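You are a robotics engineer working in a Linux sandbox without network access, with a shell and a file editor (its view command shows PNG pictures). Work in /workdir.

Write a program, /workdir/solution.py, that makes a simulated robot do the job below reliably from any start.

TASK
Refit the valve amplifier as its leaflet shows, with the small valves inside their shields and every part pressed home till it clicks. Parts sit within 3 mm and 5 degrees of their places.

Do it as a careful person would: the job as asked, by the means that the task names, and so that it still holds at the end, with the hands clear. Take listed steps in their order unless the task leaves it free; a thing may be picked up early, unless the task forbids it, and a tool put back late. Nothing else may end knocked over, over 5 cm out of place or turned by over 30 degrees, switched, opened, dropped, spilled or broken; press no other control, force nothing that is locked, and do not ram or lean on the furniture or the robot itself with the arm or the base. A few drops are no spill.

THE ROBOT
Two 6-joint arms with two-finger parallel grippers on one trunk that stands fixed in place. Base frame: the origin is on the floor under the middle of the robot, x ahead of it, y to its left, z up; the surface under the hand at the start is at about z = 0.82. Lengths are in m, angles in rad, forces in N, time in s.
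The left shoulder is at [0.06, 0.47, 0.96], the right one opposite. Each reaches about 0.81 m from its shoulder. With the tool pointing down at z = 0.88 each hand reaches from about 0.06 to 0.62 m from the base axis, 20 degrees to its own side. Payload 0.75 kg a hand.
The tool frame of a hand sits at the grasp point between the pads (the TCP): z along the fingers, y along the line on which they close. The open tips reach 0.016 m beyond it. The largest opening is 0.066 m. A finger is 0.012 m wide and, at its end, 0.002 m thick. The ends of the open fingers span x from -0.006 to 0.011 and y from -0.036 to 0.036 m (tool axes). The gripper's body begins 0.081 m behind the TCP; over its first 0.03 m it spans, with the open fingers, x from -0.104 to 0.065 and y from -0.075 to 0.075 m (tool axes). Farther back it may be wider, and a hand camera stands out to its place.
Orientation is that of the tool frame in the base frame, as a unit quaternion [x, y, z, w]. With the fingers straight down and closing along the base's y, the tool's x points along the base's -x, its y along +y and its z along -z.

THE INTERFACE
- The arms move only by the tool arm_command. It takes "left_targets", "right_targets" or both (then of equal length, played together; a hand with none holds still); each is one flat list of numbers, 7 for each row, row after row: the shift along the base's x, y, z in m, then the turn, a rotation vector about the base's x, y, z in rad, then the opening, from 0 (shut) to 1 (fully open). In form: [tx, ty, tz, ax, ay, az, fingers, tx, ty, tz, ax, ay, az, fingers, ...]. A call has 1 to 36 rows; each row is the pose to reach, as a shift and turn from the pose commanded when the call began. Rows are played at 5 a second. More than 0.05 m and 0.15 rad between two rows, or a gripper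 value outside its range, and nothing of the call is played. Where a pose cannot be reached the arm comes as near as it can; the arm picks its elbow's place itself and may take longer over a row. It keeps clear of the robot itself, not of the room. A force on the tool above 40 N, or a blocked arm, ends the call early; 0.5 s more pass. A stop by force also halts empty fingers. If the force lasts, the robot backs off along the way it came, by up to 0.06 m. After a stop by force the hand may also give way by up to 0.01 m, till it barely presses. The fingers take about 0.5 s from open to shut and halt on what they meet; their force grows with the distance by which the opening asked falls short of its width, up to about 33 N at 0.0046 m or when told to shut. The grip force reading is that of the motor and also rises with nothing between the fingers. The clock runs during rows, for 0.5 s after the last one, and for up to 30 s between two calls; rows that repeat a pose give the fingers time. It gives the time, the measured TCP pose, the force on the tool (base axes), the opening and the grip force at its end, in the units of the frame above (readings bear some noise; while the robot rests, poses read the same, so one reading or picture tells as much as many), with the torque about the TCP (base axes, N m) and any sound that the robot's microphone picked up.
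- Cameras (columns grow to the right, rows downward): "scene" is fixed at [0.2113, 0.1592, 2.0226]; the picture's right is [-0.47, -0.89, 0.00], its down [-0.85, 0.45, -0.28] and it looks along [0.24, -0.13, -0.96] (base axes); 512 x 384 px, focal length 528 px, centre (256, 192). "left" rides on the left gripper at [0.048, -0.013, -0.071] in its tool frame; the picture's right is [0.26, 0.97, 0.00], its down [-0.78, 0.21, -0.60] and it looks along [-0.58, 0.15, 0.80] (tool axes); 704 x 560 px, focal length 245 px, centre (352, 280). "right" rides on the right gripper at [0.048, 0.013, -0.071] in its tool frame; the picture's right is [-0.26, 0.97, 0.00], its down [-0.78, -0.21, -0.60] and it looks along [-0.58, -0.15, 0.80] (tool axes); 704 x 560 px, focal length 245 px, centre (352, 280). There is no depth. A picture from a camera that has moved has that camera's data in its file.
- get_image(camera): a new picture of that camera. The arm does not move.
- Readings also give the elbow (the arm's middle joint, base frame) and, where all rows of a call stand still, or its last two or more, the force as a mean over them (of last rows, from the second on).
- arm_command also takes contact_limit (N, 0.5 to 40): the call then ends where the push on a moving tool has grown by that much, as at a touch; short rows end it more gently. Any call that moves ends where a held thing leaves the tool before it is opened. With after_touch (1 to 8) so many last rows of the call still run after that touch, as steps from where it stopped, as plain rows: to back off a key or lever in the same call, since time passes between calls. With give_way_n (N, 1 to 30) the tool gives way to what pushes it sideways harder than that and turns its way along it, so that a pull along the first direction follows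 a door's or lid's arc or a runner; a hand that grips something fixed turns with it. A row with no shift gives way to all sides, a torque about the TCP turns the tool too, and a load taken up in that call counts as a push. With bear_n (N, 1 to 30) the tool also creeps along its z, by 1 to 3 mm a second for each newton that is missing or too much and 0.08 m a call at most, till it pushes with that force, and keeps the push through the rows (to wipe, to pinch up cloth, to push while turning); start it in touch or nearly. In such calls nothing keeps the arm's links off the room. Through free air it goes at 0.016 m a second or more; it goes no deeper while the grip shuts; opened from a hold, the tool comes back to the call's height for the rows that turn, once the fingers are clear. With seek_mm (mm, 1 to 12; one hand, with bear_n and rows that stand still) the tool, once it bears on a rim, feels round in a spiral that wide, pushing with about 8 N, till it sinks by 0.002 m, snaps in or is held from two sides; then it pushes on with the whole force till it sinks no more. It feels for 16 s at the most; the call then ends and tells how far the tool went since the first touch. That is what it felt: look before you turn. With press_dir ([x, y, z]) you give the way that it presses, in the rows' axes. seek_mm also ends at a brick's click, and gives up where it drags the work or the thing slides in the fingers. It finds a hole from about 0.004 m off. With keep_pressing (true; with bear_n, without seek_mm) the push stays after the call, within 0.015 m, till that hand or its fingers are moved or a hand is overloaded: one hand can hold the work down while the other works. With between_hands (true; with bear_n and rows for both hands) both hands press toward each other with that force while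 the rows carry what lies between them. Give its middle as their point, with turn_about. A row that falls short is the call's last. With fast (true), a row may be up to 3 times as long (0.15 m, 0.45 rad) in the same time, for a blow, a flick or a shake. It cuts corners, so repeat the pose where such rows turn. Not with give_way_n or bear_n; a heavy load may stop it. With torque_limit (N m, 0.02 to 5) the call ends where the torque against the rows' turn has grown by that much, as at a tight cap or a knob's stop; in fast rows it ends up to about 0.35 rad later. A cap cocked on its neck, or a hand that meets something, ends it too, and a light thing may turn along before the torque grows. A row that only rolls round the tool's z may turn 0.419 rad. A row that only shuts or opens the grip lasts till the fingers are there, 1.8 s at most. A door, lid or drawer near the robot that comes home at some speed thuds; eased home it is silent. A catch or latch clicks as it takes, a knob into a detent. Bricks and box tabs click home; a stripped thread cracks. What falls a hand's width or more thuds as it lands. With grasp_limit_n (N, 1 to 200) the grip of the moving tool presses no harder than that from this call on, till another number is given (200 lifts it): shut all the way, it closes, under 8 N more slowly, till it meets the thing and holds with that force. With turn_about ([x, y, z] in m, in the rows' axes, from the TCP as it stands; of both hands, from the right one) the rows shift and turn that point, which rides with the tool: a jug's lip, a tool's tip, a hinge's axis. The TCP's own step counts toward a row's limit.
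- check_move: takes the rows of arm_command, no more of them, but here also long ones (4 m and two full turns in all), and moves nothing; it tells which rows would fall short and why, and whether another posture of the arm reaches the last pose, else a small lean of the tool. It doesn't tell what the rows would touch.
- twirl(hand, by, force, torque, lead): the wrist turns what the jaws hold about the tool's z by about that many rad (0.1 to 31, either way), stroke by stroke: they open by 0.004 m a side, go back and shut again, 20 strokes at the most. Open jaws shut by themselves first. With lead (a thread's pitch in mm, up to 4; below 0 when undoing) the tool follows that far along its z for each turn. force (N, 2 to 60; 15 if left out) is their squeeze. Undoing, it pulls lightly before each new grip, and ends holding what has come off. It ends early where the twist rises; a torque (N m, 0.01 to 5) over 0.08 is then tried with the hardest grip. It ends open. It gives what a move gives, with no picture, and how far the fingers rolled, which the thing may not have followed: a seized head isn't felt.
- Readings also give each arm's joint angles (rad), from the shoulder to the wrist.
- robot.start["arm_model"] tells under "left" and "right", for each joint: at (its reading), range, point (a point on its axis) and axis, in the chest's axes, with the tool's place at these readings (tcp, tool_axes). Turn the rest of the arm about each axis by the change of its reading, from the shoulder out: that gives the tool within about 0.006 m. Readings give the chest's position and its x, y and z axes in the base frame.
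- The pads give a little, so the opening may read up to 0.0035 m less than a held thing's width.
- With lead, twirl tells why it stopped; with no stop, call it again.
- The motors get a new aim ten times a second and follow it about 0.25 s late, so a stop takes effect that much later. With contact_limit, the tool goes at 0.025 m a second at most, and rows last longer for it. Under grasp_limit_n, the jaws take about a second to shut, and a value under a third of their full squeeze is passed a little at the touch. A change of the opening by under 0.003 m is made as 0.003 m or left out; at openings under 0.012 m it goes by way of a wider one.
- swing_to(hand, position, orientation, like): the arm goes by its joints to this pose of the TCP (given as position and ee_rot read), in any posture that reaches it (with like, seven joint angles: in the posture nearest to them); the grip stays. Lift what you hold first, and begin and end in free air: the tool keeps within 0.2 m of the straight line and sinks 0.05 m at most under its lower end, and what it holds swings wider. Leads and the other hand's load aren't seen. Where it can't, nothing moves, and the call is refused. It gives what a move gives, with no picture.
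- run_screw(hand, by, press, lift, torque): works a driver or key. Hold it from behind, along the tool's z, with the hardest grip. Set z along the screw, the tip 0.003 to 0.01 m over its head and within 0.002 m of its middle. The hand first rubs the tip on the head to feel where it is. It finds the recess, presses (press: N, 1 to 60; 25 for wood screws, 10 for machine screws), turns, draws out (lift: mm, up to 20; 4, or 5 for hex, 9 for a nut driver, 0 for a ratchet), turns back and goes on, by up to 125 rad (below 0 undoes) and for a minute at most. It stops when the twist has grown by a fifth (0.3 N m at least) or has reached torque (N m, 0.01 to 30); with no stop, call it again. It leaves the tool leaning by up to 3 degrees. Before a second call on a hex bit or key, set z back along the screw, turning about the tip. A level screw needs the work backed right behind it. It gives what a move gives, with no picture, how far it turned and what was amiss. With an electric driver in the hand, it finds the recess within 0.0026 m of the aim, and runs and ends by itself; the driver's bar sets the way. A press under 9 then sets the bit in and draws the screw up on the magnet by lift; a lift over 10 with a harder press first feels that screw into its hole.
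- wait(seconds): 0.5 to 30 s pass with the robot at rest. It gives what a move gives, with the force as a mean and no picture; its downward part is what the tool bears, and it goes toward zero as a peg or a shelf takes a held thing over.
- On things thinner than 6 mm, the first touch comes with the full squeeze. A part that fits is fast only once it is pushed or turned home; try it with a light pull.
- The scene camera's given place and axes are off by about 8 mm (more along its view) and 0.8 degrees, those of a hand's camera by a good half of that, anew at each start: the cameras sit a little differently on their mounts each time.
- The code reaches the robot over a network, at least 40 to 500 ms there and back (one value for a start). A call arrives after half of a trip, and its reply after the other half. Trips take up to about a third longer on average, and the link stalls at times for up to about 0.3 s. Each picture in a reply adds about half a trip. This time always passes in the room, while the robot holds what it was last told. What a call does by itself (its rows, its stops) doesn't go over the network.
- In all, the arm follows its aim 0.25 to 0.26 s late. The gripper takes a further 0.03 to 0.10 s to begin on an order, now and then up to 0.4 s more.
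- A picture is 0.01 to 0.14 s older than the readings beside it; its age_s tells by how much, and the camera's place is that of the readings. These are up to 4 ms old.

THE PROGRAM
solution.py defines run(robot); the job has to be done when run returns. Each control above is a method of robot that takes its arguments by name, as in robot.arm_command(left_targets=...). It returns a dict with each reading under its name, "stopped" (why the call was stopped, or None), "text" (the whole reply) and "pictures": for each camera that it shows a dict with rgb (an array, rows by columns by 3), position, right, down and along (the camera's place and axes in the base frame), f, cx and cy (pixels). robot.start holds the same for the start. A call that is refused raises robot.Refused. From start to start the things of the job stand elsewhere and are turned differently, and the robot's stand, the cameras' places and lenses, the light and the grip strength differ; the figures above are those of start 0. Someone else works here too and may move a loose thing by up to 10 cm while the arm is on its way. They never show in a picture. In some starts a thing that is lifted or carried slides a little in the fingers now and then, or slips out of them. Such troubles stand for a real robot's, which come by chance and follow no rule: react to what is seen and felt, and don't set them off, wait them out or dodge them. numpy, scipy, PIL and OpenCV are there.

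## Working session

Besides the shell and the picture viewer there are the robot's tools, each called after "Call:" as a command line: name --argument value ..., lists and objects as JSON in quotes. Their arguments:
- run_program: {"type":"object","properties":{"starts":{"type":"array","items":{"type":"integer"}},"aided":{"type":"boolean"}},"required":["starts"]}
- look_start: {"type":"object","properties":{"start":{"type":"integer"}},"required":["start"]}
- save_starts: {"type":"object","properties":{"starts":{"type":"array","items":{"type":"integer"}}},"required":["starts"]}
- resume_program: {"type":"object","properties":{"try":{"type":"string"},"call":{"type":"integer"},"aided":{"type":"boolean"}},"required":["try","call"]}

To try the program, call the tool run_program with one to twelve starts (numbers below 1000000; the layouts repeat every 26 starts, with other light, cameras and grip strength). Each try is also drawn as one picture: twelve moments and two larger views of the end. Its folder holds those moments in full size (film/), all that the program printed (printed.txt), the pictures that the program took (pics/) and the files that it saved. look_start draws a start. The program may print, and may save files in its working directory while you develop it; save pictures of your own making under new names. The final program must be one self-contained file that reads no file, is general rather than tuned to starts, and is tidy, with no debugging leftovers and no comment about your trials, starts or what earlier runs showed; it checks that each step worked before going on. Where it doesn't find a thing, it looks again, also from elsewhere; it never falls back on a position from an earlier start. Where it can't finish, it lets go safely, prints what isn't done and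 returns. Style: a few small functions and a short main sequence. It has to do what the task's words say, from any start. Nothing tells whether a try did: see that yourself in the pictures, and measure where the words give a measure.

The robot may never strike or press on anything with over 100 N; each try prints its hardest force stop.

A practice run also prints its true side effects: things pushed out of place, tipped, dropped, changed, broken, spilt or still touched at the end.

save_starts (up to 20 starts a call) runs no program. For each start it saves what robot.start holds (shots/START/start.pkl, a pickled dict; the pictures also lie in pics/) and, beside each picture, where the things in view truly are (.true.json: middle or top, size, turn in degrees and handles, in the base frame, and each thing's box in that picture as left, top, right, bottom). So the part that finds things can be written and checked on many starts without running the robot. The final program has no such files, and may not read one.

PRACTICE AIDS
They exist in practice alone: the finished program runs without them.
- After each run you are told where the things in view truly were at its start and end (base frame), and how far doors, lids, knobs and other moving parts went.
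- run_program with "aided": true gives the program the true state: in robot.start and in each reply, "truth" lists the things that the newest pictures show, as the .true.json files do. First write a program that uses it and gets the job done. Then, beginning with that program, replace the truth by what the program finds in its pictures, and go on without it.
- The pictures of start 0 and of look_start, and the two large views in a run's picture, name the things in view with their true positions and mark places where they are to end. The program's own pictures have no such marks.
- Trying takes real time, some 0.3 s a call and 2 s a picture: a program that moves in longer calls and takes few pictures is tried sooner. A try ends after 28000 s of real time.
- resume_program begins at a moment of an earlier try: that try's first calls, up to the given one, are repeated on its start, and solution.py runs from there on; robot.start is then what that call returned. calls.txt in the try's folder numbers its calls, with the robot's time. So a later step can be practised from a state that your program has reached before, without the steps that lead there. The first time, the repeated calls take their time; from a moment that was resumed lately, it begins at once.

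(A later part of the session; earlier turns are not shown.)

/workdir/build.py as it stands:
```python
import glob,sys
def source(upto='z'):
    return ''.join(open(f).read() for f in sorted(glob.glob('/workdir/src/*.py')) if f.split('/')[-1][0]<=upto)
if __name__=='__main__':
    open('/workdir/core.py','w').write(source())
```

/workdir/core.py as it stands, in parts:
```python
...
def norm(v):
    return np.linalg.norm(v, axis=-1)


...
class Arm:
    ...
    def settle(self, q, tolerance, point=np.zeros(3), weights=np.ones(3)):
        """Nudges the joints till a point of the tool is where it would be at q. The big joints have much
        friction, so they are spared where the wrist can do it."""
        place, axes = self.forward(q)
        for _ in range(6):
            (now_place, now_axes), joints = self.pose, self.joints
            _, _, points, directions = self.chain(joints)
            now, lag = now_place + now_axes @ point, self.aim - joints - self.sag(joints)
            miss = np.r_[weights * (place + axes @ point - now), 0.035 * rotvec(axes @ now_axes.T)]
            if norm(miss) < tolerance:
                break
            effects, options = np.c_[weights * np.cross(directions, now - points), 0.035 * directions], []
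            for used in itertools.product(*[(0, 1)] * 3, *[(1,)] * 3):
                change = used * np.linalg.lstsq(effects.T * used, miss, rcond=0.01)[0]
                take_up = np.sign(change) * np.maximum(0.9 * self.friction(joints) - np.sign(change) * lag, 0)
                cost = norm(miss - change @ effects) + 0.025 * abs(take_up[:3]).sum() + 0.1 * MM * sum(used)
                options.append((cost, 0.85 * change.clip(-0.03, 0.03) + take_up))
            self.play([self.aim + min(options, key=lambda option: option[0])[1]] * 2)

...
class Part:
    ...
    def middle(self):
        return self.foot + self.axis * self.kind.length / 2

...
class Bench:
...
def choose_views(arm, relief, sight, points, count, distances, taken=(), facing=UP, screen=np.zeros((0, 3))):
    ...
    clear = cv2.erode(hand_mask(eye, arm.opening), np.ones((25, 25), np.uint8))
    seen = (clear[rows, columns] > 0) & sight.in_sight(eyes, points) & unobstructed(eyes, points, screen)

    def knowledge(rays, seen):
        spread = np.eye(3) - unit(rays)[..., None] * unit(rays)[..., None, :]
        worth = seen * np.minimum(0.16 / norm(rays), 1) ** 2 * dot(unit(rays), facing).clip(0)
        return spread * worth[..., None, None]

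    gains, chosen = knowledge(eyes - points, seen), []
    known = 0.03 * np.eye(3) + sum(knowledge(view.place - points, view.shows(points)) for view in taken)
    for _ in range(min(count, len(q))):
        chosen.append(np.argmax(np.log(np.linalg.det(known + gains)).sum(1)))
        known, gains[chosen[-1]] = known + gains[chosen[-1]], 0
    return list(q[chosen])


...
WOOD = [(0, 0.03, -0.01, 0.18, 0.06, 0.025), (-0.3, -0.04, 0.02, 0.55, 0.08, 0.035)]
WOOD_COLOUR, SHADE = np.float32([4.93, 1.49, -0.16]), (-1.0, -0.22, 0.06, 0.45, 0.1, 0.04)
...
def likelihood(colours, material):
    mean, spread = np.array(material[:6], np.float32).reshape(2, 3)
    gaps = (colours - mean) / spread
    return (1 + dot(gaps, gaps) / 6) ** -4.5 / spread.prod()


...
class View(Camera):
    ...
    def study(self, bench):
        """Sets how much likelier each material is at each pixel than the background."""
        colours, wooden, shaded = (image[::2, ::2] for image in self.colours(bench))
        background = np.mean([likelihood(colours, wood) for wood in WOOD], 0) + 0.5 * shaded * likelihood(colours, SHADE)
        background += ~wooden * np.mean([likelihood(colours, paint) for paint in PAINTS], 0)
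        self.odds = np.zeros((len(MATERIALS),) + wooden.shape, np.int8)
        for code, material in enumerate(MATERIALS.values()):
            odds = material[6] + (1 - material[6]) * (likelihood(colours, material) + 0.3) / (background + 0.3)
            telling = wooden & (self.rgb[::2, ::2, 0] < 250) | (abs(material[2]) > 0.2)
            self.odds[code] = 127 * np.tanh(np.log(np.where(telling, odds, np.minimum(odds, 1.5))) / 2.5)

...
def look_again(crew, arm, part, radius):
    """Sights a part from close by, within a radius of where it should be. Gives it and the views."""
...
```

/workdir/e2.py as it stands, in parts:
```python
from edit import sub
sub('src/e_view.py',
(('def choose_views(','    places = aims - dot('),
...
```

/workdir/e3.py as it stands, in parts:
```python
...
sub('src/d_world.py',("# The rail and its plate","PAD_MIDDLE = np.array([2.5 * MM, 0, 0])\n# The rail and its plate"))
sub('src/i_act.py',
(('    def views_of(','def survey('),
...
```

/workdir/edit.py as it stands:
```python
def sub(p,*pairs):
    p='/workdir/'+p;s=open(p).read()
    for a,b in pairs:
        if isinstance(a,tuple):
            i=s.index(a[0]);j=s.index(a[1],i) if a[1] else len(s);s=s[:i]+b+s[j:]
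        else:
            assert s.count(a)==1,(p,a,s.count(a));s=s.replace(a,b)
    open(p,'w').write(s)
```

```bash
cd /workdir && cp -r src v/src_023 && python - <<'E'
from edit import sub
sub('src/i_act.py',
("""    for _ in range(6):
        part, views = look_again(crew, arms[int(part.middle[1] < 0)], part, radius)
        awkward""","""    for _ in range(8):
        expected = part.middle
        part, views = look_again(crew, arms[int(part.middle[1] < 0)], part, radius)
        if norm((part.middle - expected)[:2]) > radius + 0.012:
            radius = 0.04
            continue
        awkward"""))
sub('src/e_view.py',
("""    gains, chosen = knowledge(eyes - points, seen), []
""","""    trust = np.interp(q[:, 2:3], [0.6, 0.8], [0.25, 1])  # a stretched arm knows less well where its camera is
    gains, chosen = knowledge(eyes - points, seen * trust), []
"""))
sub('src/f_sight.py',
("""        background = np.mean([likelihood(colours, wood) for wood in WOOD], 0) + 0.5 * shaded * likelihood(colours, SHADE)
""","""        background = np.mean([likelihood(colours, wood) for wood in WOOD], 0)
        background += 0.5 * shaded * likelihood(colours, SHADE)
"""))
E
python build.py && python lint.py core.py; cat src/c_calib.py src/d_world.py
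```

```text
once: ['numpy']


# ---------------------------------------------------------------- the chassis, which also calibrates the arms

# The ceramic sockets in the chassis's frame: x, y, outer and inner radius.
RINGS = MM * np.array([[45.3, 25.3, 15.5, 10.3], [45.3, -41.0, 15.5, 10.3], [-9.2, -21.0, 15.5, 10.3],
                       [-9.2, -90.8, 15.5, 10.3], [-9.2, 108.0, 10.6, 7.0], [-9.2, 48.5, 10.6, 7.0],
                       [-58.8, 108.0, 10.6, 7.0]])


def on_chassis(chassis, points):
    """Points of the chassis's frame in the base frame; chassis is its x, y and turn."""
    return np.asarray(points) @ rot_z(chassis[2]).T + [chassis[0], chassis[1], 0]


def ring_tops(chassis):
    return on_chassis(chassis, np.c_[RINGS[:, :2], np.full(len(RINGS), RING_TOP)])


def ring_candidates(camera, middle, span):
    """Bright rings in a square of the sockets' plane: place (as x + iy), whether large, and likeness."""
    corner, size = np.asarray(middle[:2]) - span / 2, int(span / MM)
    red = camera.sample(camera.rgb[..., 0].astype(np.float32), level_grid(corner, (size, size), RING_TOP))
    red += 8 * (np.indices(red.shape).sum(0) % 2).astype(np.float32)
    found = []
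    for large, (outer, inner) in enumerate(RINGS[[-1, 0], 2:] / MM):
        n = int(outer + 3)
        r = np.hypot(*np.mgrid[-n:n + 1, -n:n + 1])
        pattern = np.where(r < inner, 0, np.where(r < outer, 1, 0.4)).astype(np.float32)
        match = cv2.matchTemplate(red, cv2.GaussianBlur(pattern, (0, 0), 1.2), cv2.TM_CCOEFF_NORMED)
        for i, j in np.argwhere((match == maximum_filter(match, 11)) & (match > 0.45)):
            found.append((complex(*(corner + (np.array([i, j]) + n) * MM)), large, match[i, j]))
    return sorted(found, key=lambda f: -f[2])[:30]


def match_rings(camera, middle, span=0.44):
    """Which sockets are seen, and roughly at which pixels; None if their pattern is not there."""
    found = ring_candidates(camera, middle, span)
    if len(found) < 5:
        return None
    places, large, likeness = map(np.array, zip(*found))
    model, same = RINGS[:, 0] + 1j * RINGS[:, 1], large == (RINGS[:, 2:3] > 0.012)
    best, match = 0, None
    for a, b in itertools.combinations(range(len(RINGS)), 2):
        for i, j in itertools.product(np.flatnonzero(same[a]), np.flatnonzero(same[b])):
            scale = (places[i] - places[j]) / (model[a] - model[b])
            if abs(scale - 1) > 0.35:
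                continue
            gaps = abs((places[i] + scale * (model - model[a]))[:, None] - places) + ~same
            nearest, gaps = gaps.argmin(1), gaps.min(1)
            score = likeness[nearest] @ np.clip(1 - (gaps / 0.012) ** 2, 0, 1)
            if score > best:
                best, match = score, (gaps < 0.012, places[nearest])
    if match is None or match[0].sum() < 5:
        return None
    seen, places = match
    return seen, camera.pixel(np.c_[places.real, places.imag, np.full(len(places), RING_TOP)])


def find_edges(image, pixels, normals, reach):
    """Along each normal: how far off the steepest fall of the image lies, and how steep it is."""
    steps = np.arange(-reach - 1, reach + 1.01, 0.25)
    at = pixels[:, None] + normals[:, None] * steps[:, None]
    values = map_coordinates(image, [at[..., 1], at[..., 0]], order=1, cval=np.nan)
    fall = np.nan_to_num(values[:, :-8] - values[:, 8:])
    peak, height = fall.argmax(1), fall.max(1)
    weight = np.clip(fall - 0.7 * height[:, None], 0, None) * (abs(np.arange(fall.shape[1]) - peak[:, None]) < 8)
    inside = (peak > 0) & (peak < fall.shape[1] - 1)
    return weight @ steps[4:-4] / (weight.sum(1) + 1e-9), height * inside


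def ring_pixel(camera, red, top, radii):
    """The exact pixel of a socket's middle from its two rims, or None."""
    angles = np.linspace(0, 2 * np.pi, 24, endpoint=False)
    out = np.c_[np.cos(angles), np.sin(angles), 0 * angles]
    rim, away = top + np.vstack([out * radii[0], out * radii[1]]), np.vstack([out, -out])
    pixels = camera.pixel(rim)
    normals = unit(camera.pixel(rim + 1e-4 * np.cross(away, UP)) - pixels)[:, ::-1] * [1, -1]
    normals *= np.sign(np.sum((camera.pixel(rim + 1e-4 * away) - pixels) * normals, 1))[:, None]
    design = np.c_[normals, np.repeat(np.eye(2), len(out), 0)]
    fit = np.zeros(4)
    for reach in (3, 2):
        offset, height = find_edges(red, pixels + fit[:2], normals, reach)
        offset += normals @ fit[:2]
        weight = 1.0 * (height > 12)
        for _ in range(4):
            fit = np.linalg.solve(design.T * weight @ design + 1e-3 * np.eye(4), design.T * weight @ offset)
            weight = (height > 12) / (1 + ((design @ fit - offset) / 0.5) ** 2)
    return camera.pixel(top) + fit[:2] if weight.mean() > 0.62 else None


def sight_rings(camera, chassis, which):
    """Pairs of a socket's number and its pixel, for a camera whose pose is about right."""
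    red = cv2.GaussianBlur(camera.rgb[..., 0].astype(np.float32), (0, 0), 0.7)
    pixels = [(k, ring_pixel(camera, red, ring_tops(chassis)[k], RINGS[k, 2:])) for k in which]
    return [(k, pixel) for k, pixel in pixels if pixel is not None]


def search_rings(camera, chassis):
    """The same for a camera whose pose is some degrees and centimetres off."""
    match = match_rings(camera, chassis)
    if match is None:
        return []
    seen, pixels = match

    def misfit(d):
        gaps = camera.moved(d[:3], d[3:]).pixel(ring_tops(chassis)[seen]) - pixels[seen]
        return np.r_[gaps.ravel(), 15 * d[:3], 50 * d[3:]]

    d = least_squares(misfit, np.zeros(6), loss="soft_l1").x
    return sight_rings(camera.moved(d[:3], d[3:]), chassis, np.flatnonzero(seen))


def fit_calibration(arms, chassis, sightings):
    """Sets the arms' joint offsets and camera mounts from the sightings, and gives the chassis's pose."""
    spread = np.tile([0.03] * 6 + [0.005] * 3 + [0.005] * 3, len(arms))

    def misfit(x):
        tops, gaps = ring_tops(x[:3]), [x[3:] / spread * 0.5, x[2:3] * 10]
        for arm, camera, readings, rings in sightings:
            own = x[3:].reshape(-1, 12)[arms.index(arm)]
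            which, pixels = map(np.array, zip(*rings))
            gap = arm.true_camera(camera, readings, own[:6], own[6:]).pixel(tops[which]) - pixels
            gaps.append((gap - 0.7 * gap.mean(0)).ravel() * 2)
        return np.concatenate(gaps)

    x = np.concatenate([chassis] + [np.r_[arm.offsets, arm.mount] for arm in arms])
    x = least_squares(misfit, least_squares(misfit, x, x_scale=0.01).x, loss="soft_l1", x_scale=0.01).x
    for arm, own in zip(arms, x[3:].reshape(-1, 12)):
        arm.aim = arm.aim + own[:6] - arm.offsets
        arm.offsets, arm.mount = own[:6], own[6:]
    return x[:3], misfit(x)


def gaze(arm, place, target, rise=0.2, roll=0.0):
    """Joint angles that hold the tool at a place with the target in the clear part of its picture."""
    d = np.asarray(target) - place
    lean = np.arctan2(norm(d[..., :2]), -d[..., 2]) - rise
    return arm.inverse(np.asarray(place, float), tool_axes(heading(d), lean) @ rot_z(roll))


def calibration_view(arm, chassis, reach, aside, height, rise, roll):
    """The joint angles for one of the views, drawn in where it is out of reach; None if that does not help."""
    middle = on_chassis(chassis, [0, 0, RING_TOP])
    way = level(heading(middle - arm.shoulder) + aside * arm.side)
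    for less in (0, 0.02, 0.04, 0.07, 0.1):
        q = gaze(arm, arm.shoulder * [1, 1, 0] + (reach - less) * way + height * UP, middle, rise, roll * arm.side)
        if np.isfinite(q[0]):
            return q


# Reach, angle aside and height of the tool, and its rise and roll: postures that tell the offsets apart.
CALIBRATION_VIEWS = [(0.53, -0.23, 1.05, 0.5, -0.42), (0.56, -0.23, 1.09, -0.08, -0.44),
                     (0.57, 0.0, 1.04, -0.06, -0.45), (0.55, -0.26, 1.08, 0.06, 0.58),
                     (0.59, -0.04, 1.02, -0.09, 0.49), (0.49, 0.08, 1.08, -0.08, 0.55),
                     (0.55, 0.29, 1.08, 0.15, 0.48), (0.53, 0.2, 1.04, 0.3, -0.2)]


def calibrate(arms, chassis):
    """Calibrates both arms on the empty sockets. Gives the chassis's pose, and whether all pictures agree with it."""
    shots = []
    for arm in arms:
        for q in (calibration_view(arm, chassis, *view) for view in CALIBRATION_VIEWS):
            if q is not None:
                arm.move(arm.between(arm.joints, q))
                shots.append((arm, arm.picture(), arm.joints - arm.offsets))
        arm.move(arm.between(arm.joints, arm.rest))
    rings = [search_rings(camera, chassis) for _, camera, _ in shots]
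    for least in (2, 4, 5):
        sightings = [(*shot, seen) for shot, seen in zip(shots, rings) if len(seen) >= 4]
        if min(sum(sighting[0] is arm for sighting in sightings) for arm in arms) < least:
            return chassis, False
        chassis, misfit = fit_calibration(arms, chassis, sightings)
        rings = [sight_rings(arm.true_camera(camera, readings, arm.offsets, arm.mount), chassis, range(len(RINGS)))
                 for arm, camera, readings in shots]
    return chassis, np.median(abs(misfit)) < 0.5


def cameras_on_bench(robot, arms):
    """The scene's picture, then pictures of the bench's middle from the hands."""
    yield Camera.of(robot.get_image(camera="scene")["pictures"]["scene"])
    for y, arm in itertools.product((0.1, 0.2, 0), arms):
        q = gaze(arm, [0.4, -y * arm.side, 1.12], [0.58, 0, DECK])
        if np.isfinite(q[0]):
            arm.move(arm.between(arm.joints, q))
            camera = arm.picture()
            arm.move(arm.between(arm.joints, arm.rest))
            yield camera


def find_chassis(robot, arms):
    """The chassis's pose, with the arms calibrated on the way."""
    for arm in arms:
        arm.sync()
        arm.move(arm.between(arm.joints, arm.rest))
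    for camera in cameras_on_bench(robot, arms):
        match = match_rings(camera, (0.55, 0.0), 0.7)
        if match is not None:
            seen, pixels = match
            rough = np.r_[np.median((camera.on_plane(pixels, RING_TOP)[:, :2] - RINGS[:, :2])[seen], 0), 0]
            chassis, sound = calibrate(arms, rough)
            if sound:
                return chassis
    raise Trouble("the chassis was not found")


# ---------------------------------------------------------------- the things on the bench

class Kind:
    """A kind of part. Its outline is turned about its axis: height, radius and the material from there on (mm)."""

    def __init__(self, name, outline, holds=(), depth=0, seat=0, travel=0, rack=0, anode=None, rocks=0.0):
        self.name, self.rocks = name, rocks  # a part with a belly may lie this far off level
        self.pieces = [(MM * np.array(a[:2]), MM * np.array(b[:2]), a[2]) for a, b in zip(outline, outline[1:])]
        self.length, self.radius = MM * np.max([point[:2] for point in outline], 0)
        self.flat_top, self.stands = outline[-1][0] == outline[-2][0], not rack
        bulks = [((a[0] + b[0]) / 2, (b[0] - a[0]) * (a[1] + b[1]) ** 2) for a, b, _ in self.pieces]
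        self.bulk = np.average([height for height, _ in bulks], weights=[size for _, size in bulks])
        if anode:
            self.pieces.append((MM * np.array(anode[0]), MM * np.array(anode[1]), "anode"))
        self.holds, self.depth = MM * np.array(holds), MM * depth  # heights to grip at, and how near the fingertips
        self.seat, self.travel = DECK + MM * seat, MM * travel  # where its foot ends, and from how far above it enters
        self.rack = MM * rack  # how deep it stands in its board

    @functools.cache
    def skin(self, spacing):
        """Points all over its surface."""
        rings = np.vstack([np.linspace(a, b, int(norm(b - a) / spacing) + 2) for a, b, material in self.pieces
                           if material != "anode"])
        return np.vstack([r * level(np.linspace(0, 2 * np.pi, int(6.3 * r / spacing) + 1)) + h * UP for h, r in rings])


RED = Kind("red-based valve",
           [(0, 0, "chrome"), (0, 9, "chrome"), (9, 9, "red"), (9, 15.4, "red"), (29, 15.4, "glass"),
            (29.1, 15, "glass"), (58, 19, "glass"), (83, 14, "getter"), (93.5, 11, "getter"), (99, 0)],
           anode=[(35, 7), (78, 7)], holds=[58], depth=7, seat=4, travel=9, rack=9, rocks=0.08)
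CAPACITOR = Kind("blue capacitor",
                 [(0, 0, "chrome"), (0, 8.5, "chrome"), (9.5, 8.5, "blue"), (9.5, 15, "blue"), (64, 15, "blue"),
                  (65, 12, "lid"), (65, 0)], holds=[40, 54], depth=8, seat=4, travel=9, rack=9)
BLACK = Kind("black-based valve",
             [(0, 0, "chrome"), (0, 9, "chrome"), (9, 9, "black"), (9, 15.3, "black"), (29, 15.3, "glass"),
              (29.1, 14.2, "glass"), (73, 14.2, "getter"), (82, 10, "getter"), (86, 0)],
             anode=[(36, 7.5), (68, 7.5)], holds=[48, 64], depth=8, seat=4, travel=9, rack=9)
SMALL = Kind("small valve",
             [(0, 0, "chrome"), (0, 6, "chrome"), (6, 6, "glass"), (6, 10.2, "glass"), (44, 10.2, "getter"),
              (50, 7.9, "getter"), (54, 0)],
             anode=[(14, 4.7), (37, 4.7)], holds=[17, 27, 38], depth=11, seat=6, travel=6, rack=7)
SHIELD = Kind("valve shield",
              [(0, 0, "hollow"), (0, 12.3, "steel"), (0, 13.6, "steel"), (61.6, 13.4, "steel"), (64.2, 11.4, "steel"),
               (64.2, 4.4, "hollow"), (64.2, 0)], holds=[16, 33, 48], depth=8, seat=2, travel=58)
JEWEL = Kind("red pilot jewel",
             [(0, 0, "chrome"), (0, 2.5, "chrome"), (7, 2.5, "chrome"), (7, 9.5, "chrome"), (20, 9.2, "ruby"),
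              (25.2, 8, "ruby"), (30, 4, "ruby"), (31, 0)], holds=[15], depth=12, seat=6, travel=6, rack=7)
CREAM = Kind("cream knob",
             [(0, 0, "black"), (0, 3.3, "cream"), (0, 16.1, "cream"), (15.9, 15.5, "cream"), (18, 13.4, "cream"),
              (18, 9, "brass"), (18, 0)], holds=[9, 11], depth=12, seat=5, travel=11)
BROWN = Kind("brown knob",
             [(0, 0, "black"), (0, 3.3, "brown"), (0, 12.3, "brown"), (15.6, 11.7, "brown"), (18, 9.6, "brown"),
              (18, 7.3, "brass"), (18, 0)], holds=[9, 11], depth=12, seat=5, travel=11)
SOCKET = Kind("socket", [(0.9, 16.4, "cream"), (11.5, 16.4, "lid"), (11.5, 9.7, "black"), (11.5, 0)])
SMALL_SOCKET = Kind("small socket", [(0.9, 11.2, "cream"), (11.5, 11.2, "lid"), (11.5, 6.7, "black"), (11.5, 0)])
SPINDLE = Kind("spindle", [(0.6, 6, "brass"), (3.8, 6, "brass"), (3.8, 3, "chrome"), (16, 3, "chrome"), (16, 0)])

SPINDLES = MM * np.array([[-58.8, 48.5], [-58.8, -21.0], [-58.8, -90.8]])
# The leaflet's steps, in its order: what goes where on the chassis.
LEAFLET = [(RED, RINGS[0, :2]), (CAPACITOR, RINGS[1, :2]), (BLACK, RINGS[2, :2]), (BLACK, RINGS[3, :2]),
           (SMALL, RINGS[4, :2]), (SMALL, RINGS[5, :2]), (SHIELD, RINGS[4, :2]), (SHIELD, RINGS[5, :2]),
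           (JEWEL, RINGS[6, :2]), (CREAM, SPINDLES[0]), (BROWN, SPINDLES[1]), (BROWN, SPINDLES[2])]

# Blocks as x from and to, y from and to, and height over the bench (mm, in the chassis's frame).
CHASSIS_BLOCKS = [(-80, 80, -140, 140, 40), (38, 80, 66, 134, 88), (38, 80, -136, -86, 88)]
FURNITURE = [(-87, 230, 445, 685, 47), (66, 350, 183, 387, 31), (140, 350, 183, 387, 310),  # scale and scanner
             (100, 320, -485, -295, 70), (200, 320, -615, -235, 200)]  # sealer
LEAFLET_BLOCK, LEAFLET_SLOPE = (126, 340, -222, 172, 1), 1.6
BOARD_BLOCK = (-55, 55, -102.5, 102.5, 18)
BOARD_HOLES = {"left": MM * np.array(combinations([-29, 29], [-72, 0, 72], [0])).T,
               "right": MM * np.array([[27, -76, 0]])}


class Part:
    """A part at a pose: the middle of its foot, and the direction from there to its top."""

    def __init__(self, kind, foot, axis):
        self.kind, self.foot, self.axis = kind, np.asarray(foot, float), np.asarray(axis, float)

    def carried(self, place, axes):
        """From a tool's frame into the base frame."""
        return Part(self.kind, place + axes @ self.foot, axes @ self.axis)

    def within(self, place, axes):
        return self.carried(-place @ axes, axes.T)

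    def turned_over(self):
        """End for end, with its bulk in the same place."""
        return Part(self.kind, self.foot + 2 * self.kind.bulk * self.axis, -self.axis)

    @property
    def middle(self):
        return self.foot + self.axis * self.kind.length / 2

    @property
    def pose(self):
        return np.r_[self.middle, self.axis]

    def skin(self, spacing):
        return self.foot + self.kind.skin(spacing) @ frame_along(self.axis).T


class Relief:
    """The height of everything on the bench, for telling how clear of it points are."""

    CORNER, SHAPE, UNIT = np.array([0.0, -0.85]), (920, 1700), 0.1 * MM
    MARGINS = MM * np.array([0, 1, 2, 4, 7, 12, 20])

    def __init__(self, blocks, skins):
        top = np.zeros(self.SHAPE, np.int16)
        for pose, (x0, x1, y0, y1, height) in sorted(blocks, key=lambda block: block[1][4]):
            corners = on_chassis(pose, MM * np.array([[x0, y0, 0], [x1, y0, 0], [x1, y1, 0], [x0, y1, 0]]))
            cv2.fillConvexPoly(top, np.array(self.cell(corners)[::-1], np.int32).T.copy(), MM * height / self.UNIT)
        for points in skins:
            np.maximum.at(top, self.cell(points), np.int16((points[:, 2] - TABLE) / self.UNIT))
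        self.tops = [top]
        for growth in np.rint(np.diff(self.MARGINS) / MM).astype(int):
            disc = np.hypot(*np.mgrid[-growth:growth + 1, -growth:growth + 1]) < growth + 0.4
            self.tops.append(cv2.dilate(self.tops[-1], disc.astype(np.uint8)))

    def cell(self, points):
        return tuple(np.clip(np.rint((points[..., k] - self.CORNER[k]) / MM).astype(int), 0, self.SHAPE[k] - 1)
                     for k in range(2))

    def height(self, points, grown=0):
        return TABLE + self.UNIT * self.tops[grown][self.cell(points)]

    def clearance(self, points):
        """About the distance to the nearest thing, up to the largest margin; below zero inside a thing."""
        room = np.full(points.shape[:-1], self.MARGINS[-1])
        near = points[..., 2] - self.height(points, -1) < room
        cells, z = self.cell(points[near]), points[near][:, 2] - TABLE
        room[near] = np.max([np.minimum(margin, z - self.UNIT * top[cells])
                             for margin, top in zip(self.MARGINS, self.tops)], 0)
        return room

    def in_sight(self, eyes, points):
        """Whether the straight way between them is free."""
        shares = np.array([0.03, 0.06, 0.1, 0.15, 0.2, 0.26, 0.33, 0.42, 0.55])[:, None]
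        line = points[..., None, :] + shares * (eyes - points)[..., None, :]
        return np.all(line[..., 2] > self.height(line) - MM, -1)


class Bench:
    """What is known of the room: the poses of the furniture, the chassis and the boards, and the parts."""

    def __init__(self, chassis):
        self.room, self.chassis, self.boards, self.parts = chassis, chassis, {}, []
        self.done, self.silent = [], set()  # the steps whose parts are in place, and those that gave no click
        self.misses = []  # where a closer look showed no part

    def seat(self, step):
        """The part of a step of the leaflet, at its place."""
        kind, place = LEAFLET[step]
        return Part(kind, on_chassis(self.chassis, [*place, kind.seat]), UP)

    def uncovered(self):
        """The steps done whose parts have no other part over them."""
        return sorted({tuple(LEAFLET[step][1]): step for step in sorted(self.done)}.values())

    def all_parts(self):
        return self.parts + [self.seat(step) for step in self.done]

    def landmarks(self):
        """What shows at each place on the chassis: the part put there last, else the socket or spindle."""
        kinds = {tuple(ring[:2]): SOCKET if ring[2] > 0.012 else SMALL_SOCKET for ring in RINGS}
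        kinds.update({tuple(place): SPINDLE for place in SPINDLES})
        kinds.update({tuple(LEAFLET[step][1]): LEAFLET[step][0] for step in sorted(self.done)})
        return [(kind, np.r_[place, kind.seat + kind.length / 2]) for place, kind in kinds.items()]

    def fixtures(self):
        """The furniture and the chassis, each block with its pose."""
        return ([(self.room, block) for block in FURNITURE + [LEAFLET_BLOCK]]
                + [(self.chassis, block) for block in CHASSIS_BLOCKS])

    def leaflet_steps(self):
        """The leaning leaflet as blocks. It stands behind any part that touches it."""
        foot, end, right, left, _ = LEAFLET_BLOCK
        for part in self.parts:
            x, y, z = (part.skin(3 * MM) - [*self.room[:2], TABLE]).T / MM
            foot = np.max((x - z / LEAFLET_SLOPE)[(y > right) & (y < left)], initial=foot)
        return [(x, end, right, left, LEAFLET_SLOPE * (x + 1 - foot)) for x in np.arange(foot, end - 50, 2)]

    def relief(self, without=(), extra=(), skins=()):
        blocks = self.fixtures() + [(self.room, block) for block in [*self.leaflet_steps(), *extra]]
        blocks += [(pose, BOARD_BLOCK) for pose in self.boards.values()]
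        things = self.all_parts() + [Part(kind, on_chassis(self.chassis, [*middle[:2], DECK]), UP)
                                     for kind, middle in self.landmarks() if kind in (SOCKET, SMALL_SOCKET, SPINDLE)]
        return Relief(blocks, [thing.skin(0.7 * MM) for thing in things if thing not in without] + list(skins))


# ---------------------------------------------------------------- the hand's shape, and ways that keep it clear

# Cuts through a finger: z, x from and to, and thickness (mm, in the tool's frame).
FINGER_CUTS = np.array([(-75, -23, 26, 32), (-50, -28, 33, 32), (-24, -18, 22, 20), (0, -8, 13, 8), (16, -4, 9, 2.5)])
PAD_MIDDLE = np.array([2.5 * MM, 0, 0])
# The rail and its plate, the camera (as on the right hand), the motor's housing, the body and the wrist.
HAND_BOXES = [((-25, -76, -101), (25, 76, -75)), ((-33, -76, -102), (33, 76, -97)), ((38, 1, -125), (66, 24, -71)),
              ((-112, -23, -143), (-40, 23, -97)), ((-40, -28, -210), (30, 28, -100))]


def box_skin(low, high):
    grid = np.array(combinations(*[np.linspace(a, b, int((b - a) / 11) + 2) for a, b in zip(low, high)])).T
    return grid[np.any((grid == low) | (grid == high), 1)]


def finger_skin():
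    points = []
    for z in (16, 12, 6, 0, -8, -16, -24, -32, -41, -50, -62, -75):
        x0, x1, thickness = [np.interp(z, FINGER_CUTS[:, 0], column) for column in FINGER_CUTS.T[1:]]
        points.append(box_skin((x0, 0, z - 1), (x1, thickness, z))[1::2])
    return MM * np.vstack(points)


FINGER = finger_skin()
BODY = MM * np.vstack([box_skin(*box) for box in HAND_BOXES])
FOREARM = 0.04 * np.vstack([level(np.arange(4) * np.pi / 2), -UP])  # round each point of its middle line


def fingers(opening):
    return [(FINGER + [0, opening / 2, 0]) * [1, side, 1] for side in (1, -1)]


def hand_skin(arm, opening):
    return np.vstack(fingers(opening) + [BODY * [1, arm.side, 1]])


def placed(points, places, axes):
    """Points of the tool's frame at each of several poses."""
    return places[..., None, :] + points @ np.swapaxes(axes, -1, -2)


def with_forearm(arm, skin, way):
    """Points of the tool's frame, and others round the forearm, at each posture of a way."""
    places, axes, joints, _ = arm.chain(way)
    forearm = np.linspace(joints[:, 4], joints[:, 2], 16, axis=1)[:, 2:, None] + FOREARM
    return np.concatenate([placed(skin, places, axes), forearm.reshape(len(way), 14 * len(FOREARM), 3)], 1)


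def room_along(arm, relief, skin, way):
    """How clear each of these points is at each posture."""
    return np.concatenate([relief.clearance(with_forearm(arm, skin, part))
                           for part in np.array_split(way, len(way) // 200 + 1)])


def straight(arm, q, shift):
    """The way that shifts the tool from q without turning it."""
    place, axes = arm.forward(q)
    return arm.inverse(np.linspace(place, place + shift, int(norm(shift) / 0.006) + 2), axes)


def smooth(way):
    return bool(np.all(abs(np.diff(way, axis=0)) < 0.25))


def exits(arm, q):
    """Straight ways up and back from a pose."""
    place, axes = arm.forward(q)
    backs = [-np.sign(axes[2, 0] + 1e-9) * np.cross(UP, axes[:, 1]), unit((arm.shoulder - place) * [1, 1, 0])]
    shifts = [up * UP + back * way for way in backs for up, back in
              ((0.01, 0.05), (0.03, 0.03), (0.03, 0.1), (0.06, 0.06), (0.1, 0.04), (0.1, 0.1), (0.15, 0.15))]
    shifts += [up * UP for up in (0.03, 0.06, 0.1, 0.14)] + [-0.06 * axes[:, 2], -0.12 * axes[:, 2]]
    return [q[None]] + [way for way in (straight(arm, q, shift) for shift in shifts) if smooth(way)]


def find_way(arm, relief, skin, start, goal):
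    """A way between two poses that gains room toward its middle, with the room along it; None if there is none."""
    at_ends = room_along(arm, relief, skin, np.array([start, goal]))
    floors = np.minimum(at_ends, at_ends.min(1, keepdims=True).clip(2 * MM)) - MM

    def rated(way, before, after):
        """For a piece of the way with so much before and after it: its length, its room, and what that lacks."""
        run = np.r_[0, np.cumsum(arm.lengths(way))] if len(way) > 1 else np.zeros(1)
        room, from_ends = room_along(arm, relief, skin, way), np.array([before + run, after + run[-1] - run])
        wanted = np.min(floors[:, None] + 0.1 * from_ends[..., None], 0).clip(max=0.018)
        blocked = np.any(room < floors.min(0).clip(max=2 * MM))
        return way, run[-1], room.min(1), np.inf if blocked else max(np.max(wanted - room), 0)

    outs = [rated(way, 0, np.inf) for way in exits(arm, start)]
    intos = [rated(way[::-1], np.inf, 0) for way in exits(arm, goal)]
    options = [(out[1] + into[1] + 0.4 * norm((out[0][-1] - into[0][0])[:3]) + 0.3 * len(via)
                + 200 * max(out[3], into[3]), out, into, via)
               for out in outs for into in intos for via in ([], [arm.rest])]
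    best, best_cost = None, np.inf
    for count, (cost, out, into, via) in enumerate(sorted(options, key=lambda option: option[0])):
        if cost >= best_cost or best and count > 150:
            break
        stops = [out[0][-1], *via, into[0][0]]
        middle, _, room, lack = rated(np.vstack([arm.between(a, b) for a, b in zip(stops, stops[1:])]), out[1], into[1])
        if cost + 200 * lack < best_cost:
            best, best_cost = (np.vstack([out[0], middle, into[0]]), np.r_[out[2], room, into[2]]), cost + 200 * lack
    return best


def travel(arm, relief, goal, short=0.0):
    """Takes the hand to a pose, or to some way short of it, the slower the less room there is."""
    skin = np.vstack([hand_skin(arm, max(arm.width, arm.opening))] + ([arm.held.skin(5 * MM)] if arm.held else []))
    found = find_way(arm, relief, skin, arm.joints, goal) if np.isfinite(goal[0]) else None
    if found is None:
        raise Trouble("there is no free way for the " + arm.name + " hand")
    way, room = found
    count = max(np.sum(np.cumsum(arm.lengths(way)[::-1]) >= short) + 1, 2)
    steps = np.interp(minimum_filter(room, 7), [0.004, 0.02], [0.008, 0.024 if arm.held else 0.035])
    arm.move(way[:count], steps[:count])


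def arm_skin(arm):
    """Points round a hand and its forearm as they stand, with some room to spare."""
    place, axes, joints, _ = arm.chain(arm.joints)
    spare = np.vstack([0.015 * level(np.arange(4) * np.pi / 2)])
    forearm = np.linspace(joints[2], joints[4], 20)[:, None] + 3 * spare
    return np.vstack([forearm, placed(hand_skin(arm, arm.width), place, axes)[:, None] + spare]).reshape(-1, 3)
```

```bash
cd /workdir && python - <<'E'
from edit import sub
sub('src/e_view.py',("# a stretched arm knows less well where its camera is","# a stretched arm's camera is placed less surely"))
E
python build.py && cp solution.py stub.py && cp core.py solution.py && python -c "import solution" && df -h . | tail -1
```

```text
/dev/vda        252G  3.5G   78G   5% /
```

Call:
run_program --starts '[100,101,102,103,104,105]'

```text
start 100: the program ran to its end; ended at 1562 s after 613 calls; force stops 0; side effects: none; picture: runs/024_start100/film.png
truly, at the start (base frame, m): red-based valve middle [0.595, 0.267, 0.878], turned -90.0 degrees; blue capacitor middle [0.595, 0.195, 0.861], turned -90.0 degrees; black-based valve middle [0.594, 0.123, 0.872], turned -90.0 degrees; black-based valve middle [0.536, 0.124, 0.872], turned -90.0 degrees; small valve middle [0.537, 0.268, 0.858], turned -90.0 degrees; small valve middle [0.537, 0.196, 0.858], turned -90.0 degrees; valve shield middle [0.585, -0.294, 0.852], turned 177.0 degrees; valve shield middle [0.587, -0.388, 0.87], turned -77.0 degrees; red pilot jewel middle [0.603, -0.458, 0.846], turned -77.0 degrees; cream knob middle [0.504, -0.309, 0.847], turned -24.0 degrees; brown knob middle [0.585, -0.539, 0.829], turned -8.0 degrees; brown knob middle [0.521, -0.451, 0.847], turned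 42.0 degrees; postal scale power switch middle [0.524, 0.545, 0.851], turned to -10.0 degrees (shut -10.0, open 10.0); amplifier chassis middle [0.58, -0.105, 0.864], turned -90.0 degrees; postal scale tare button middle [0.525, 0.38, 0.849], slid to -0.0 (shut 0.0, open 0.003); knob board middle [0.558, -0.395, 0.829], turned -77.0 degrees
truly, at the end (base frame, m): red-based valve middle [0.629, -0.08, 0.915], turned -1.0 degrees; blue capacitor middle [0.627, -0.147, 0.897], turned 51.0 degrees; black-based valve middle [0.573, -0.197, 0.907], turned -133.0 degrees; black-based valve middle [0.572, -0.127, 0.907], turned -170.0 degrees; valve shield middle [0.572, -0.057, 0.895], turned -164.0 degrees; valve shield middle [0.572, 0.003, 0.895], turned 39.0 degrees; red pilot jewel middle [0.522, 0.003, 0.882], turned -8.0 degrees; cream knob middle [0.523, -0.057, 0.874], turned -24.0 degrees; brown knob middle [0.522, -0.197, 0.874], turned 100.0 degrees; brown knob middle [0.522, -0.127, 0.874], turned 53.0 degrees; postal scale power switch middle [0.524, 0.545, 0.851], turned to -10.0 degrees (shut -10.0, open 10.0); postal scale tare button middle [0.525, 0.38, 0.849], slid to -0.0 (shut 0.0, open 0.003); knob board middle [0.559, -0.395, 0.829], turned -77.0 degrees
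truly, parts that move: postal scale power switch turns from -10 (shut) to 10 (open) degrees: -10 at the start, -10 to -10 on the way, -10 at the end; postal scale tare button slides from 0 (shut) to 3 (open) mm: -0 at the start, -0 to -0 on the way, -0 at the end; barcode scanner power switch turns from -10 (shut) to 10 (open) degrees: -10 at the start, -10 to -10 on the way, -10 at the end; impulse sealer timer dial turns from 0 (shut) to 120 (open) degrees: 0 at the start, 0 to 0 on the way, 0 at the end; tape gun tape roll turns from 0 (shut) to 360 (open) degrees: 0 at the start, 0 to 0 on the way, 0 at the end; impulse sealer arm turns from -48 (shut) to 0 (open) degrees: -48 at the start, -48 to -48 on the way, -48 at the end

start 101: the program ran to its end; ended at 1745 s after 685 calls; force stops 0; side effects: none; picture: runs/024_start101/film.png
truly, at the start (base frame, m): red-based valve middle [0.563, 0.322, 0.878], turned -79.0 degrees; blue capacitor middle [0.577, 0.252, 0.861], turned -79.0 degrees; black-based valve middle [0.591, 0.181, 0.872], turned -79.0 degrees; black-based valve middle [0.535, 0.17, 0.872], turned -79.0 degrees; small valve middle [0.506, 0.311, 0.858], turned -79.0 degrees; small valve middle [0.52, 0.24, 0.858], turned -79.0 degrees; valve shield middle [0.612, -0.34, 0.852], turned 108.0 degrees; valve shield middle [0.44, -0.411, 0.834], turned 173.0 degrees; red pilot jewel middle [0.532, -0.46, 0.829], turned -177.0 degrees; cream knob middle [0.531, -0.262, 0.835], turned 98.0 degrees; brown knob middle [0.484, -0.341, 0.829], turned -14.0 degrees; brown knob middle [0.61, -0.516, 0.829], turned -107.0 degrees; postal scale power switch middle [0.525, 0.595, 0.851], turned to -10.0 degrees (shut -10.0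, open 10.0); amplifier chassis middle [0.58, -0.055, 0.864], turned -90.0 degrees; postal scale tare button middle [0.525, 0.43, 0.849], slid to -0.0 (shut 0.0, open 0.003); knob board middle [0.608, -0.36, 0.829], turned -91.0 degrees
truly, at the end (base frame, m): red-based valve middle [0.628, -0.031, 0.914], turned -139.0 degrees; blue capacitor middle [0.627, -0.097, 0.897], turned 56.0 degrees; black-based valve middle [0.572, -0.147, 0.907], turned -111.0 degrees; black-based valve middle [0.572, -0.077, 0.907], turned -129.0 degrees; valve shield middle [0.572, 0.053, 0.895], turned -147.0 degrees; valve shield middle [0.572, -0.007, 0.895], turned 149.0 degrees; red pilot jewel middle [0.522, 0.053, 0.882], turned -133.0 degrees; cream knob middle [0.523, -0.007, 0.874], turned -102.0 degrees; brown knob middle [0.522, -0.147, 0.874], turned -31.0 degrees; brown knob middle [0.522, -0.077, 0.874], turned 152.0 degrees; postal scale power switch middle [0.525, 0.595, 0.851], turned to -10.0 degrees (shut -10.0, open 10.0); postal scale tare button middle [0.525, 0.43, 0.849], slid to -0.0 (shut 0.0, open 0.003); knob board middle [0.608, -0.36, 0.829], turned -91.0 degrees; padded envelope middle [0.35, -0.86, 0.827], turned -88.0 degrees; postal scale middle [0.65, 0.51, 0.843], turned -90.0 degrees
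truly, parts that move: postal scale power switch turns from -10 (shut) to 10 (open) degrees: -10 at the start, -10 to -10 on the way, -10 at the end; postal scale tare button slides from 0 (shut) to 3 (open) mm: -0 at the start, -0 to -0 on the way, -0 at the end; barcode scanner power switch turns from -10 (shut) to 10 (open) degrees: -10 at the start, -10 to -10 on the way, -10 at the end; impulse sealer timer dial turns from 0 (shut) to 120 (open) degrees: 0 at the start, 0 to 0 on the way, 0 at the end; impulse sealer arm turns from -48 (shut) to 0 (open) degrees: -48 at the start, -48 to -48 on the way, -48 at the end; tape gun tape roll turns from 0 (shut) to 360 (open) degrees: 0 at the start, 0 to 0 on the way, 0 at the end
Trouble: the fingers missed the cream knob

start 102: the program ran to its end; ended at 1775 s after 737 calls; force stops 0; side effects: none; picture: runs/024_start102/film.png
truly, at the start (base frame, m): red-based valve middle [0.594, 0.342, 0.878], turned -90.0 degrees; blue capacitor middle [0.594, 0.27, 0.861], turned -90.0 degrees; black-based valve middle [0.594, 0.198, 0.872], turned -90.0 degrees; black-based valve middle [0.536, 0.198, 0.872], turned -90.0 degrees; small valve middle [0.536, 0.342, 0.858], turned -90.0 degrees; small valve middle [0.508, 0.387, 0.83], turned 103.0 degrees; valve shield middle [0.679, -0.162, 0.834], turned 87.0 degrees; valve shield middle [0.636, -0.285, 0.87], turned -90.0 degrees; red pilot jewel middle [0.636, -0.357, 0.846], turned -90.0 degrees; cream knob middle [0.578, -0.213, 0.847], turned -90.0 degrees; brown knob middle [0.578, -0.285, 0.847], turned -90.0 degrees; brown knob middle [0.504, -0.376, 0.829], turned -76.0 degrees; padded envelope middle [0.35, -0.81, 0.827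], turned -88.0 degrees; thank-you card middle [0.58, -0.71, 0.82], turned -90.0 degrees; postal scale power switch middle [0.525, 0.645, 0.851], turned to -10.0 degrees (shut -10.0, open 10.0); thank-you card middle [0.665, -0.73, 0.82], turned -85.0 degrees
truly, at the end (base frame, m): red-based valve middle [0.627, 0.02, 0.914], turned -40.0 degrees; blue capacitor middle [0.627, -0.047, 0.897], turned 9.0 degrees; black-based valve middle [0.572, -0.097, 0.907], turned -25.0 degrees; black-based valve middle [0.572, -0.027, 0.907], turned -140.0 degrees; valve shield middle [0.572, 0.043, 0.895], turned -75.0 degrees; valve shield middle [0.572, 0.103, 0.895], turned -41.0 degrees; red pilot jewel middle [0.522, 0.103, 0.882], turned -123.0 degrees; cream knob middle [0.523, 0.043, 0.874], turned -130.0 degrees; brown knob middle [0.522, -0.097, 0.874], turned -80.0 degrees; brown knob middle [0.522, -0.027, 0.874], turned -11.0 degrees; postal scale tare button middle [0.525, 0.48, 0.849], slid to -0.0 (shut 0.0, open 0.003); postal scale power switch middle [0.525, 0.645, 0.851], turned to -10.0 degrees (shut -10.0, open 10.0); padded envelope middle [0.35, -0.81, 0.827], turned -88.0 degrees; thank-you card middle [0.58, -0.71, 0.82], turned -90.0 degrees; postal scale middle [0.65, 0.56, 0.843], turned -90.0 degrees
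truly, parts that move: postal scale power switch turns from -10 (shut) to 10 (open) degrees: -10 at the start, -10 to -10 on the way, -10 at the end; postal scale tare button slides from 0 (shut) to 3 (open) mm: -0 at the start, -0 to -0 on the way, -0 at the end; barcode scanner power switch turns from -10 (shut) to 10 (open) degrees: -10 at the start, -10 to -10 on the way, -10 at the end; impulse sealer timer dial turns from 0 (shut) to 120 (open) degrees: 0 at the start, 0 to 0 on the way, 0 at the end; tape gun tape roll turns from 0 (shut) to 360 (open) degrees: 0 at the start, 0 to 0 on the way, 0 at the end; impulse sealer arm turns from -48 (shut) to 0 (open) degrees: -48 at the start, -48 to -48 on the way, -48 at the end
Trouble: the brown knob is not where it was

start 103: the program ran to its end; ended at 1287 s after 590 calls; force stops 0; side effects: none; picture: runs/024_start103/film.png
truly, at the start (base frame, m): red-based valve middle [0.566, 0.229, 0.878], turned -90.0 degrees; blue capacitor middle [0.566, 0.157, 0.861], turned -90.0 degrees; black-based valve middle [0.566, 0.085, 0.872], turned -90.0 degrees; black-based valve middle [0.508, 0.085, 0.872], turned -90.0 degrees; small valve middle [0.541, 0.29, 0.83], turned 173.0 degrees; small valve middle [0.508, 0.157, 0.858], turned -90.0 degrees; valve shield middle [0.556, -0.263, 0.834], turned 89.0 degrees; valve shield middle [0.636, -0.385, 0.87], turned -90.0 degrees; red pilot jewel middle [0.636, -0.457, 0.846], turned -90.0 degrees; cream knob middle [0.571, -0.336, 0.847], turned -150.0 degrees; brown knob middle [0.573, -0.395, 0.847], turned 136.0 degrees; brown knob middle [0.577, -0.478, 0.847], turned -6.0 degrees; postal scale power switch middle [0.525,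 0.545, 0.851], turned to -10.0 degrees (shut -10.0, open 10.0); padded envelope middle [0.35, -0.91, 0.827], turned -88.0 degrees; postal scale tare button middle [0.525, 0.38, 0.849], slid to -0.0 (shut 0.0, open 0.003); thank-you card middle [0.58, -0.81, 0.82], turned -90.0 degrees
truly, at the end (base frame, m): red-based valve middle [0.627, -0.08, 0.914], turned 72.0 degrees; blue capacitor middle [0.627, -0.147, 0.897], turned 1.0 degrees; black-based valve middle [0.572, -0.197, 0.907], turned -29.0 degrees; black-based valve middle [0.572, -0.127, 0.907], turned -91.0 degrees; valve shield middle [0.572, -0.057, 0.895], turned -95.0 degrees; valve shield middle [0.572, 0.003, 0.895], turned -102.0 degrees; red pilot jewel middle [0.522, 0.003, 0.882], turned -40.0 degrees; cream knob middle [0.523, -0.057, 0.874], turned -151.0 degrees; brown knob middle [0.522, -0.197, 0.874], turned 126.0 degrees; brown knob middle [0.522, -0.127, 0.874], turned 15.0 degrees; postal scale power switch middle [0.525, 0.545, 0.851], turned to -10.0 degrees (shut -10.0, open 10.0); postal scale tare button middle [0.525, 0.38, 0.849], slid to -0.0 (shut 0.0, open 0.003); knob board middle [0.606, -0.385, 0.829], turned -90.0 degrees; postal scale middle [0.65, 0.46, 0.843], turned -90.0 degrees
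truly, parts that move: postal scale power switch turns from -10 (shut) to 10 (open) degrees: -10 at the start, -10 to -10 on the way, -10 at the end; postal scale tare button slides from 0 (shut) to 3 (open) mm: -0 at the start, -0 to -0 on the way, -0 at the end; barcode scanner power switch turns from -10 (shut) to 10 (open) degrees: -10 at the start, -10 to -10 on the way, -10 at the end; impulse sealer arm turns from -48 (shut) to 0 (open) degrees: -48 at the start, -48 to -48 on the way, -48 at the end; impulse sealer timer dial turns from 0 (shut) to 120 (open) degrees: 0 at the start, 0 to 0 on the way, 0 at the end

start 104: the program ran to its end; ended at 1249 s after 540 calls; force stops 0; side effects: none; picture: runs/024_start104/film.png
truly, at the start (base frame, m): red-based valve middle [0.566, 0.352, 0.878], turned -82.0 degrees; blue capacitor middle [0.576, 0.28, 0.861], turned -82.0 degrees; black-based valve middle [0.586, 0.209, 0.872], turned -82.0 degrees; black-based valve middle [0.529, 0.201, 0.872], turned -82.0 degrees; small valve middle [0.508, 0.344, 0.858], turned -82.0 degrees; small valve middle [0.519, 0.272, 0.858], turned -82.0 degrees; valve shield middle [0.582, -0.323, 0.852], turned 79.0 degrees; valve shield middle [0.528, -0.414, 0.852], turned 26.0 degrees; red pilot jewel middle [0.481, -0.371, 0.829], turned -123.0 degrees; cream knob middle [0.557, -0.252, 0.847], turned -113.0 degrees; brown knob middle [0.684, -0.256, 0.829], turned 67.0 degrees; brown knob middle [0.545, -0.37, 0.847], turned 157.0 degrees; postal scale power switch middle [0.524, 0.645, 0.851], turned to -10.0 degrees (shut -10.0, open 10.0); postal scale tare button middle [0.525, 0.48, 0.849], slid to -0.0 (shut 0.0, open 0.003);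 postal scale middle [0.65, 0.56, 0.843], turned -90.0 degrees; amplifier chassis middle [0.58, -0.005, 0.864], turned -90.0 degrees
truly, at the end (base frame, m): red-based valve middle [0.628, 0.02, 0.914], turned -31.0 degrees; blue capacitor middle [0.627, -0.047, 0.897], turned 20.0 degrees; black-based valve middle [0.573, -0.097, 0.907], turned -132.0 degrees; black-based valve middle [0.573, -0.027, 0.907], turned -52.0 degrees; small valve middle [0.572, 0.103, 0.893], turned -101.0 degrees; valve shield middle [0.572, 0.103, 0.895], turned -149.0 degrees; valve shield middle [0.572, 0.043, 0.895], turned -155.0 degrees; red pilot jewel middle [0.522, 0.103, 0.882], turned 147.0 degrees; cream knob middle [0.523, 0.043, 0.874], turned -143.0 degrees; brown knob middle [0.522, -0.097, 0.874], turned -99.0 degrees; brown knob middle [0.522, -0.027, 0.874], turned -153.0 degrees; postal scale tare button middle [0.525, 0.48, 0.849], slid to -0.0 (shut 0.0, open 0.003); padded envelope middle [0.35, -0.81, 0.827], turned -88.0 degrees; knob board middle [0.561, -0.329, 0.829], turned -99.0 degrees; valve board middle [0.546, 0.277, 0.829], turned -82.0 degrees; thank-you card middle [0.58, -0.71, 0.82], turned -90.0 degrees
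truly, parts that move: postal scale power switch turns from -10 (shut) to 10 (open) degrees: -10 at the start, -10 to -10 on the way, -10 at the end; postal scale tare button slides from 0 (shut) to 3 (open) mm: -0 at the start, -0 to -0 on the way, -0 at the end; barcode scanner power switch turns from -10 (shut) to 10 (open) degrees: -10 at the start, -10 to -10 on the way, -10 at the end; impulse sealer timer dial turns from 0 (shut) to 120 (open) degrees: 0 at the start, 0 to 0 on the way, 0 at the end; impulse sealer arm turns from -48 (shut) to 0 (open) degrees: -48 at the start, -48 to -48 on the way, -48 at the end

start 105: the program ran to its end; ended at 1841 s after 815 calls; force stops 0; side effects: none; picture: runs/024_start105/film.png
truly, at the start (base frame, m): red-based valve middle [0.587, 0.336, 0.878], turned -97.0 degrees; blue capacitor middle [0.579, 0.264, 0.861], turned -97.0 degrees; black-based valve middle [0.571, 0.193, 0.872], turned -97.0 degrees; black-based valve middle [0.513, 0.2, 0.872], turned -97.0 degrees; small valve middle [0.53, 0.343, 0.858], turned -97.0 degrees; small valve middle [0.476, 0.276, 0.83], turned -120.0 degrees; valve shield middle [0.707, -0.204, 0.834], turned 180.0 degrees; valve shield middle [0.545, -0.162, 0.834], turned 91.0 degrees; red pilot jewel middle [0.589, -0.358, 0.846], turned -91.0 degrees; cream knob middle [0.51, -0.256, 0.847], turned -27.0 degrees; brown knob middle [0.522, -0.403, 0.832], turned 178.0 degrees; brown knob middle [0.513, -0.326, 0.847], turned -96.0 degrees; postal scale power switch middle [0.525, 0.645, 0.851], turned to -10.0 degrees (shut -10.0, open 10.0); knob board middle [0.562, -0.286, 0.829], turned -91.0 degrees; amplifier chassis middle [0.58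, -0.005, 0.864], turned -90.0 degrees; postal scale tare button middle [0.525, 0.48, 0.849], slid to -0.0 (shut 0.0, open 0.003)
truly, at the end (base frame, m): red-based valve middle [0.627, 0.02, 0.914], turned -36.0 degrees; blue capacitor middle [0.627, -0.047, 0.897], turned 33.0 degrees; black-based valve middle [0.573, -0.097, 0.907], turned -108.0 degrees; black-based valve middle [0.572, -0.027, 0.907], turned 163.0 degrees; valve shield middle [0.572, 0.103, 0.895], turned 75.0 degrees; valve shield middle [0.572, 0.043, 0.895], turned 155.0 degrees; red pilot jewel middle [0.522, 0.103, 0.882], turned 21.0 degrees; cream knob middle [0.523, 0.043, 0.874], turned -77.0 degrees; brown knob middle [0.522, -0.097, 0.874], turned 180.0 degrees; brown knob middle [0.522, -0.027, 0.874], turned -55.0 degrees; postal scale tare button middle [0.525, 0.48, 0.849], slid to -0.0 (shut 0.0, open 0.003); padded envelope middle [0.35, -0.81, 0.827], turned -88.0 degrees; knob board middle [0.562, -0.286, 0.829], turned -91.0 degrees; valve board middle [0.55, 0.268, 0.829], turned -97.0 degrees; postal scale middle [0.65, 0.56, 0.843], turned -90.0 degrees; thank-you card middle [0.58, -0.71, 0.82], turned -90.0 degrees
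truly, parts that move: postal scale power switch turns from -10 (shut) to 10 (open) degrees: -10 at the start, -10 to -10 on the way, -10 at the end; postal scale tare button slides from 0 (shut) to 3 (open) mm: -0 at the start, -0 to -0 on the way, -0 at the end; barcode scanner power switch turns from -10 (shut) to 10 (open) degrees: -10 at the start, -10 to -10 on the way, -10 at the end; impulse sealer timer dial turns from 0 (shut) to 120 (open) degrees: 0 at the start, 0 to 0 on the way, 0 at the end; impulse sealer arm turns from -48 (shut) to 0 (open) degrees: -48 at the start, -48 to -48 on the way, -48 at the end
Trouble: the valve shield is not where it was
```

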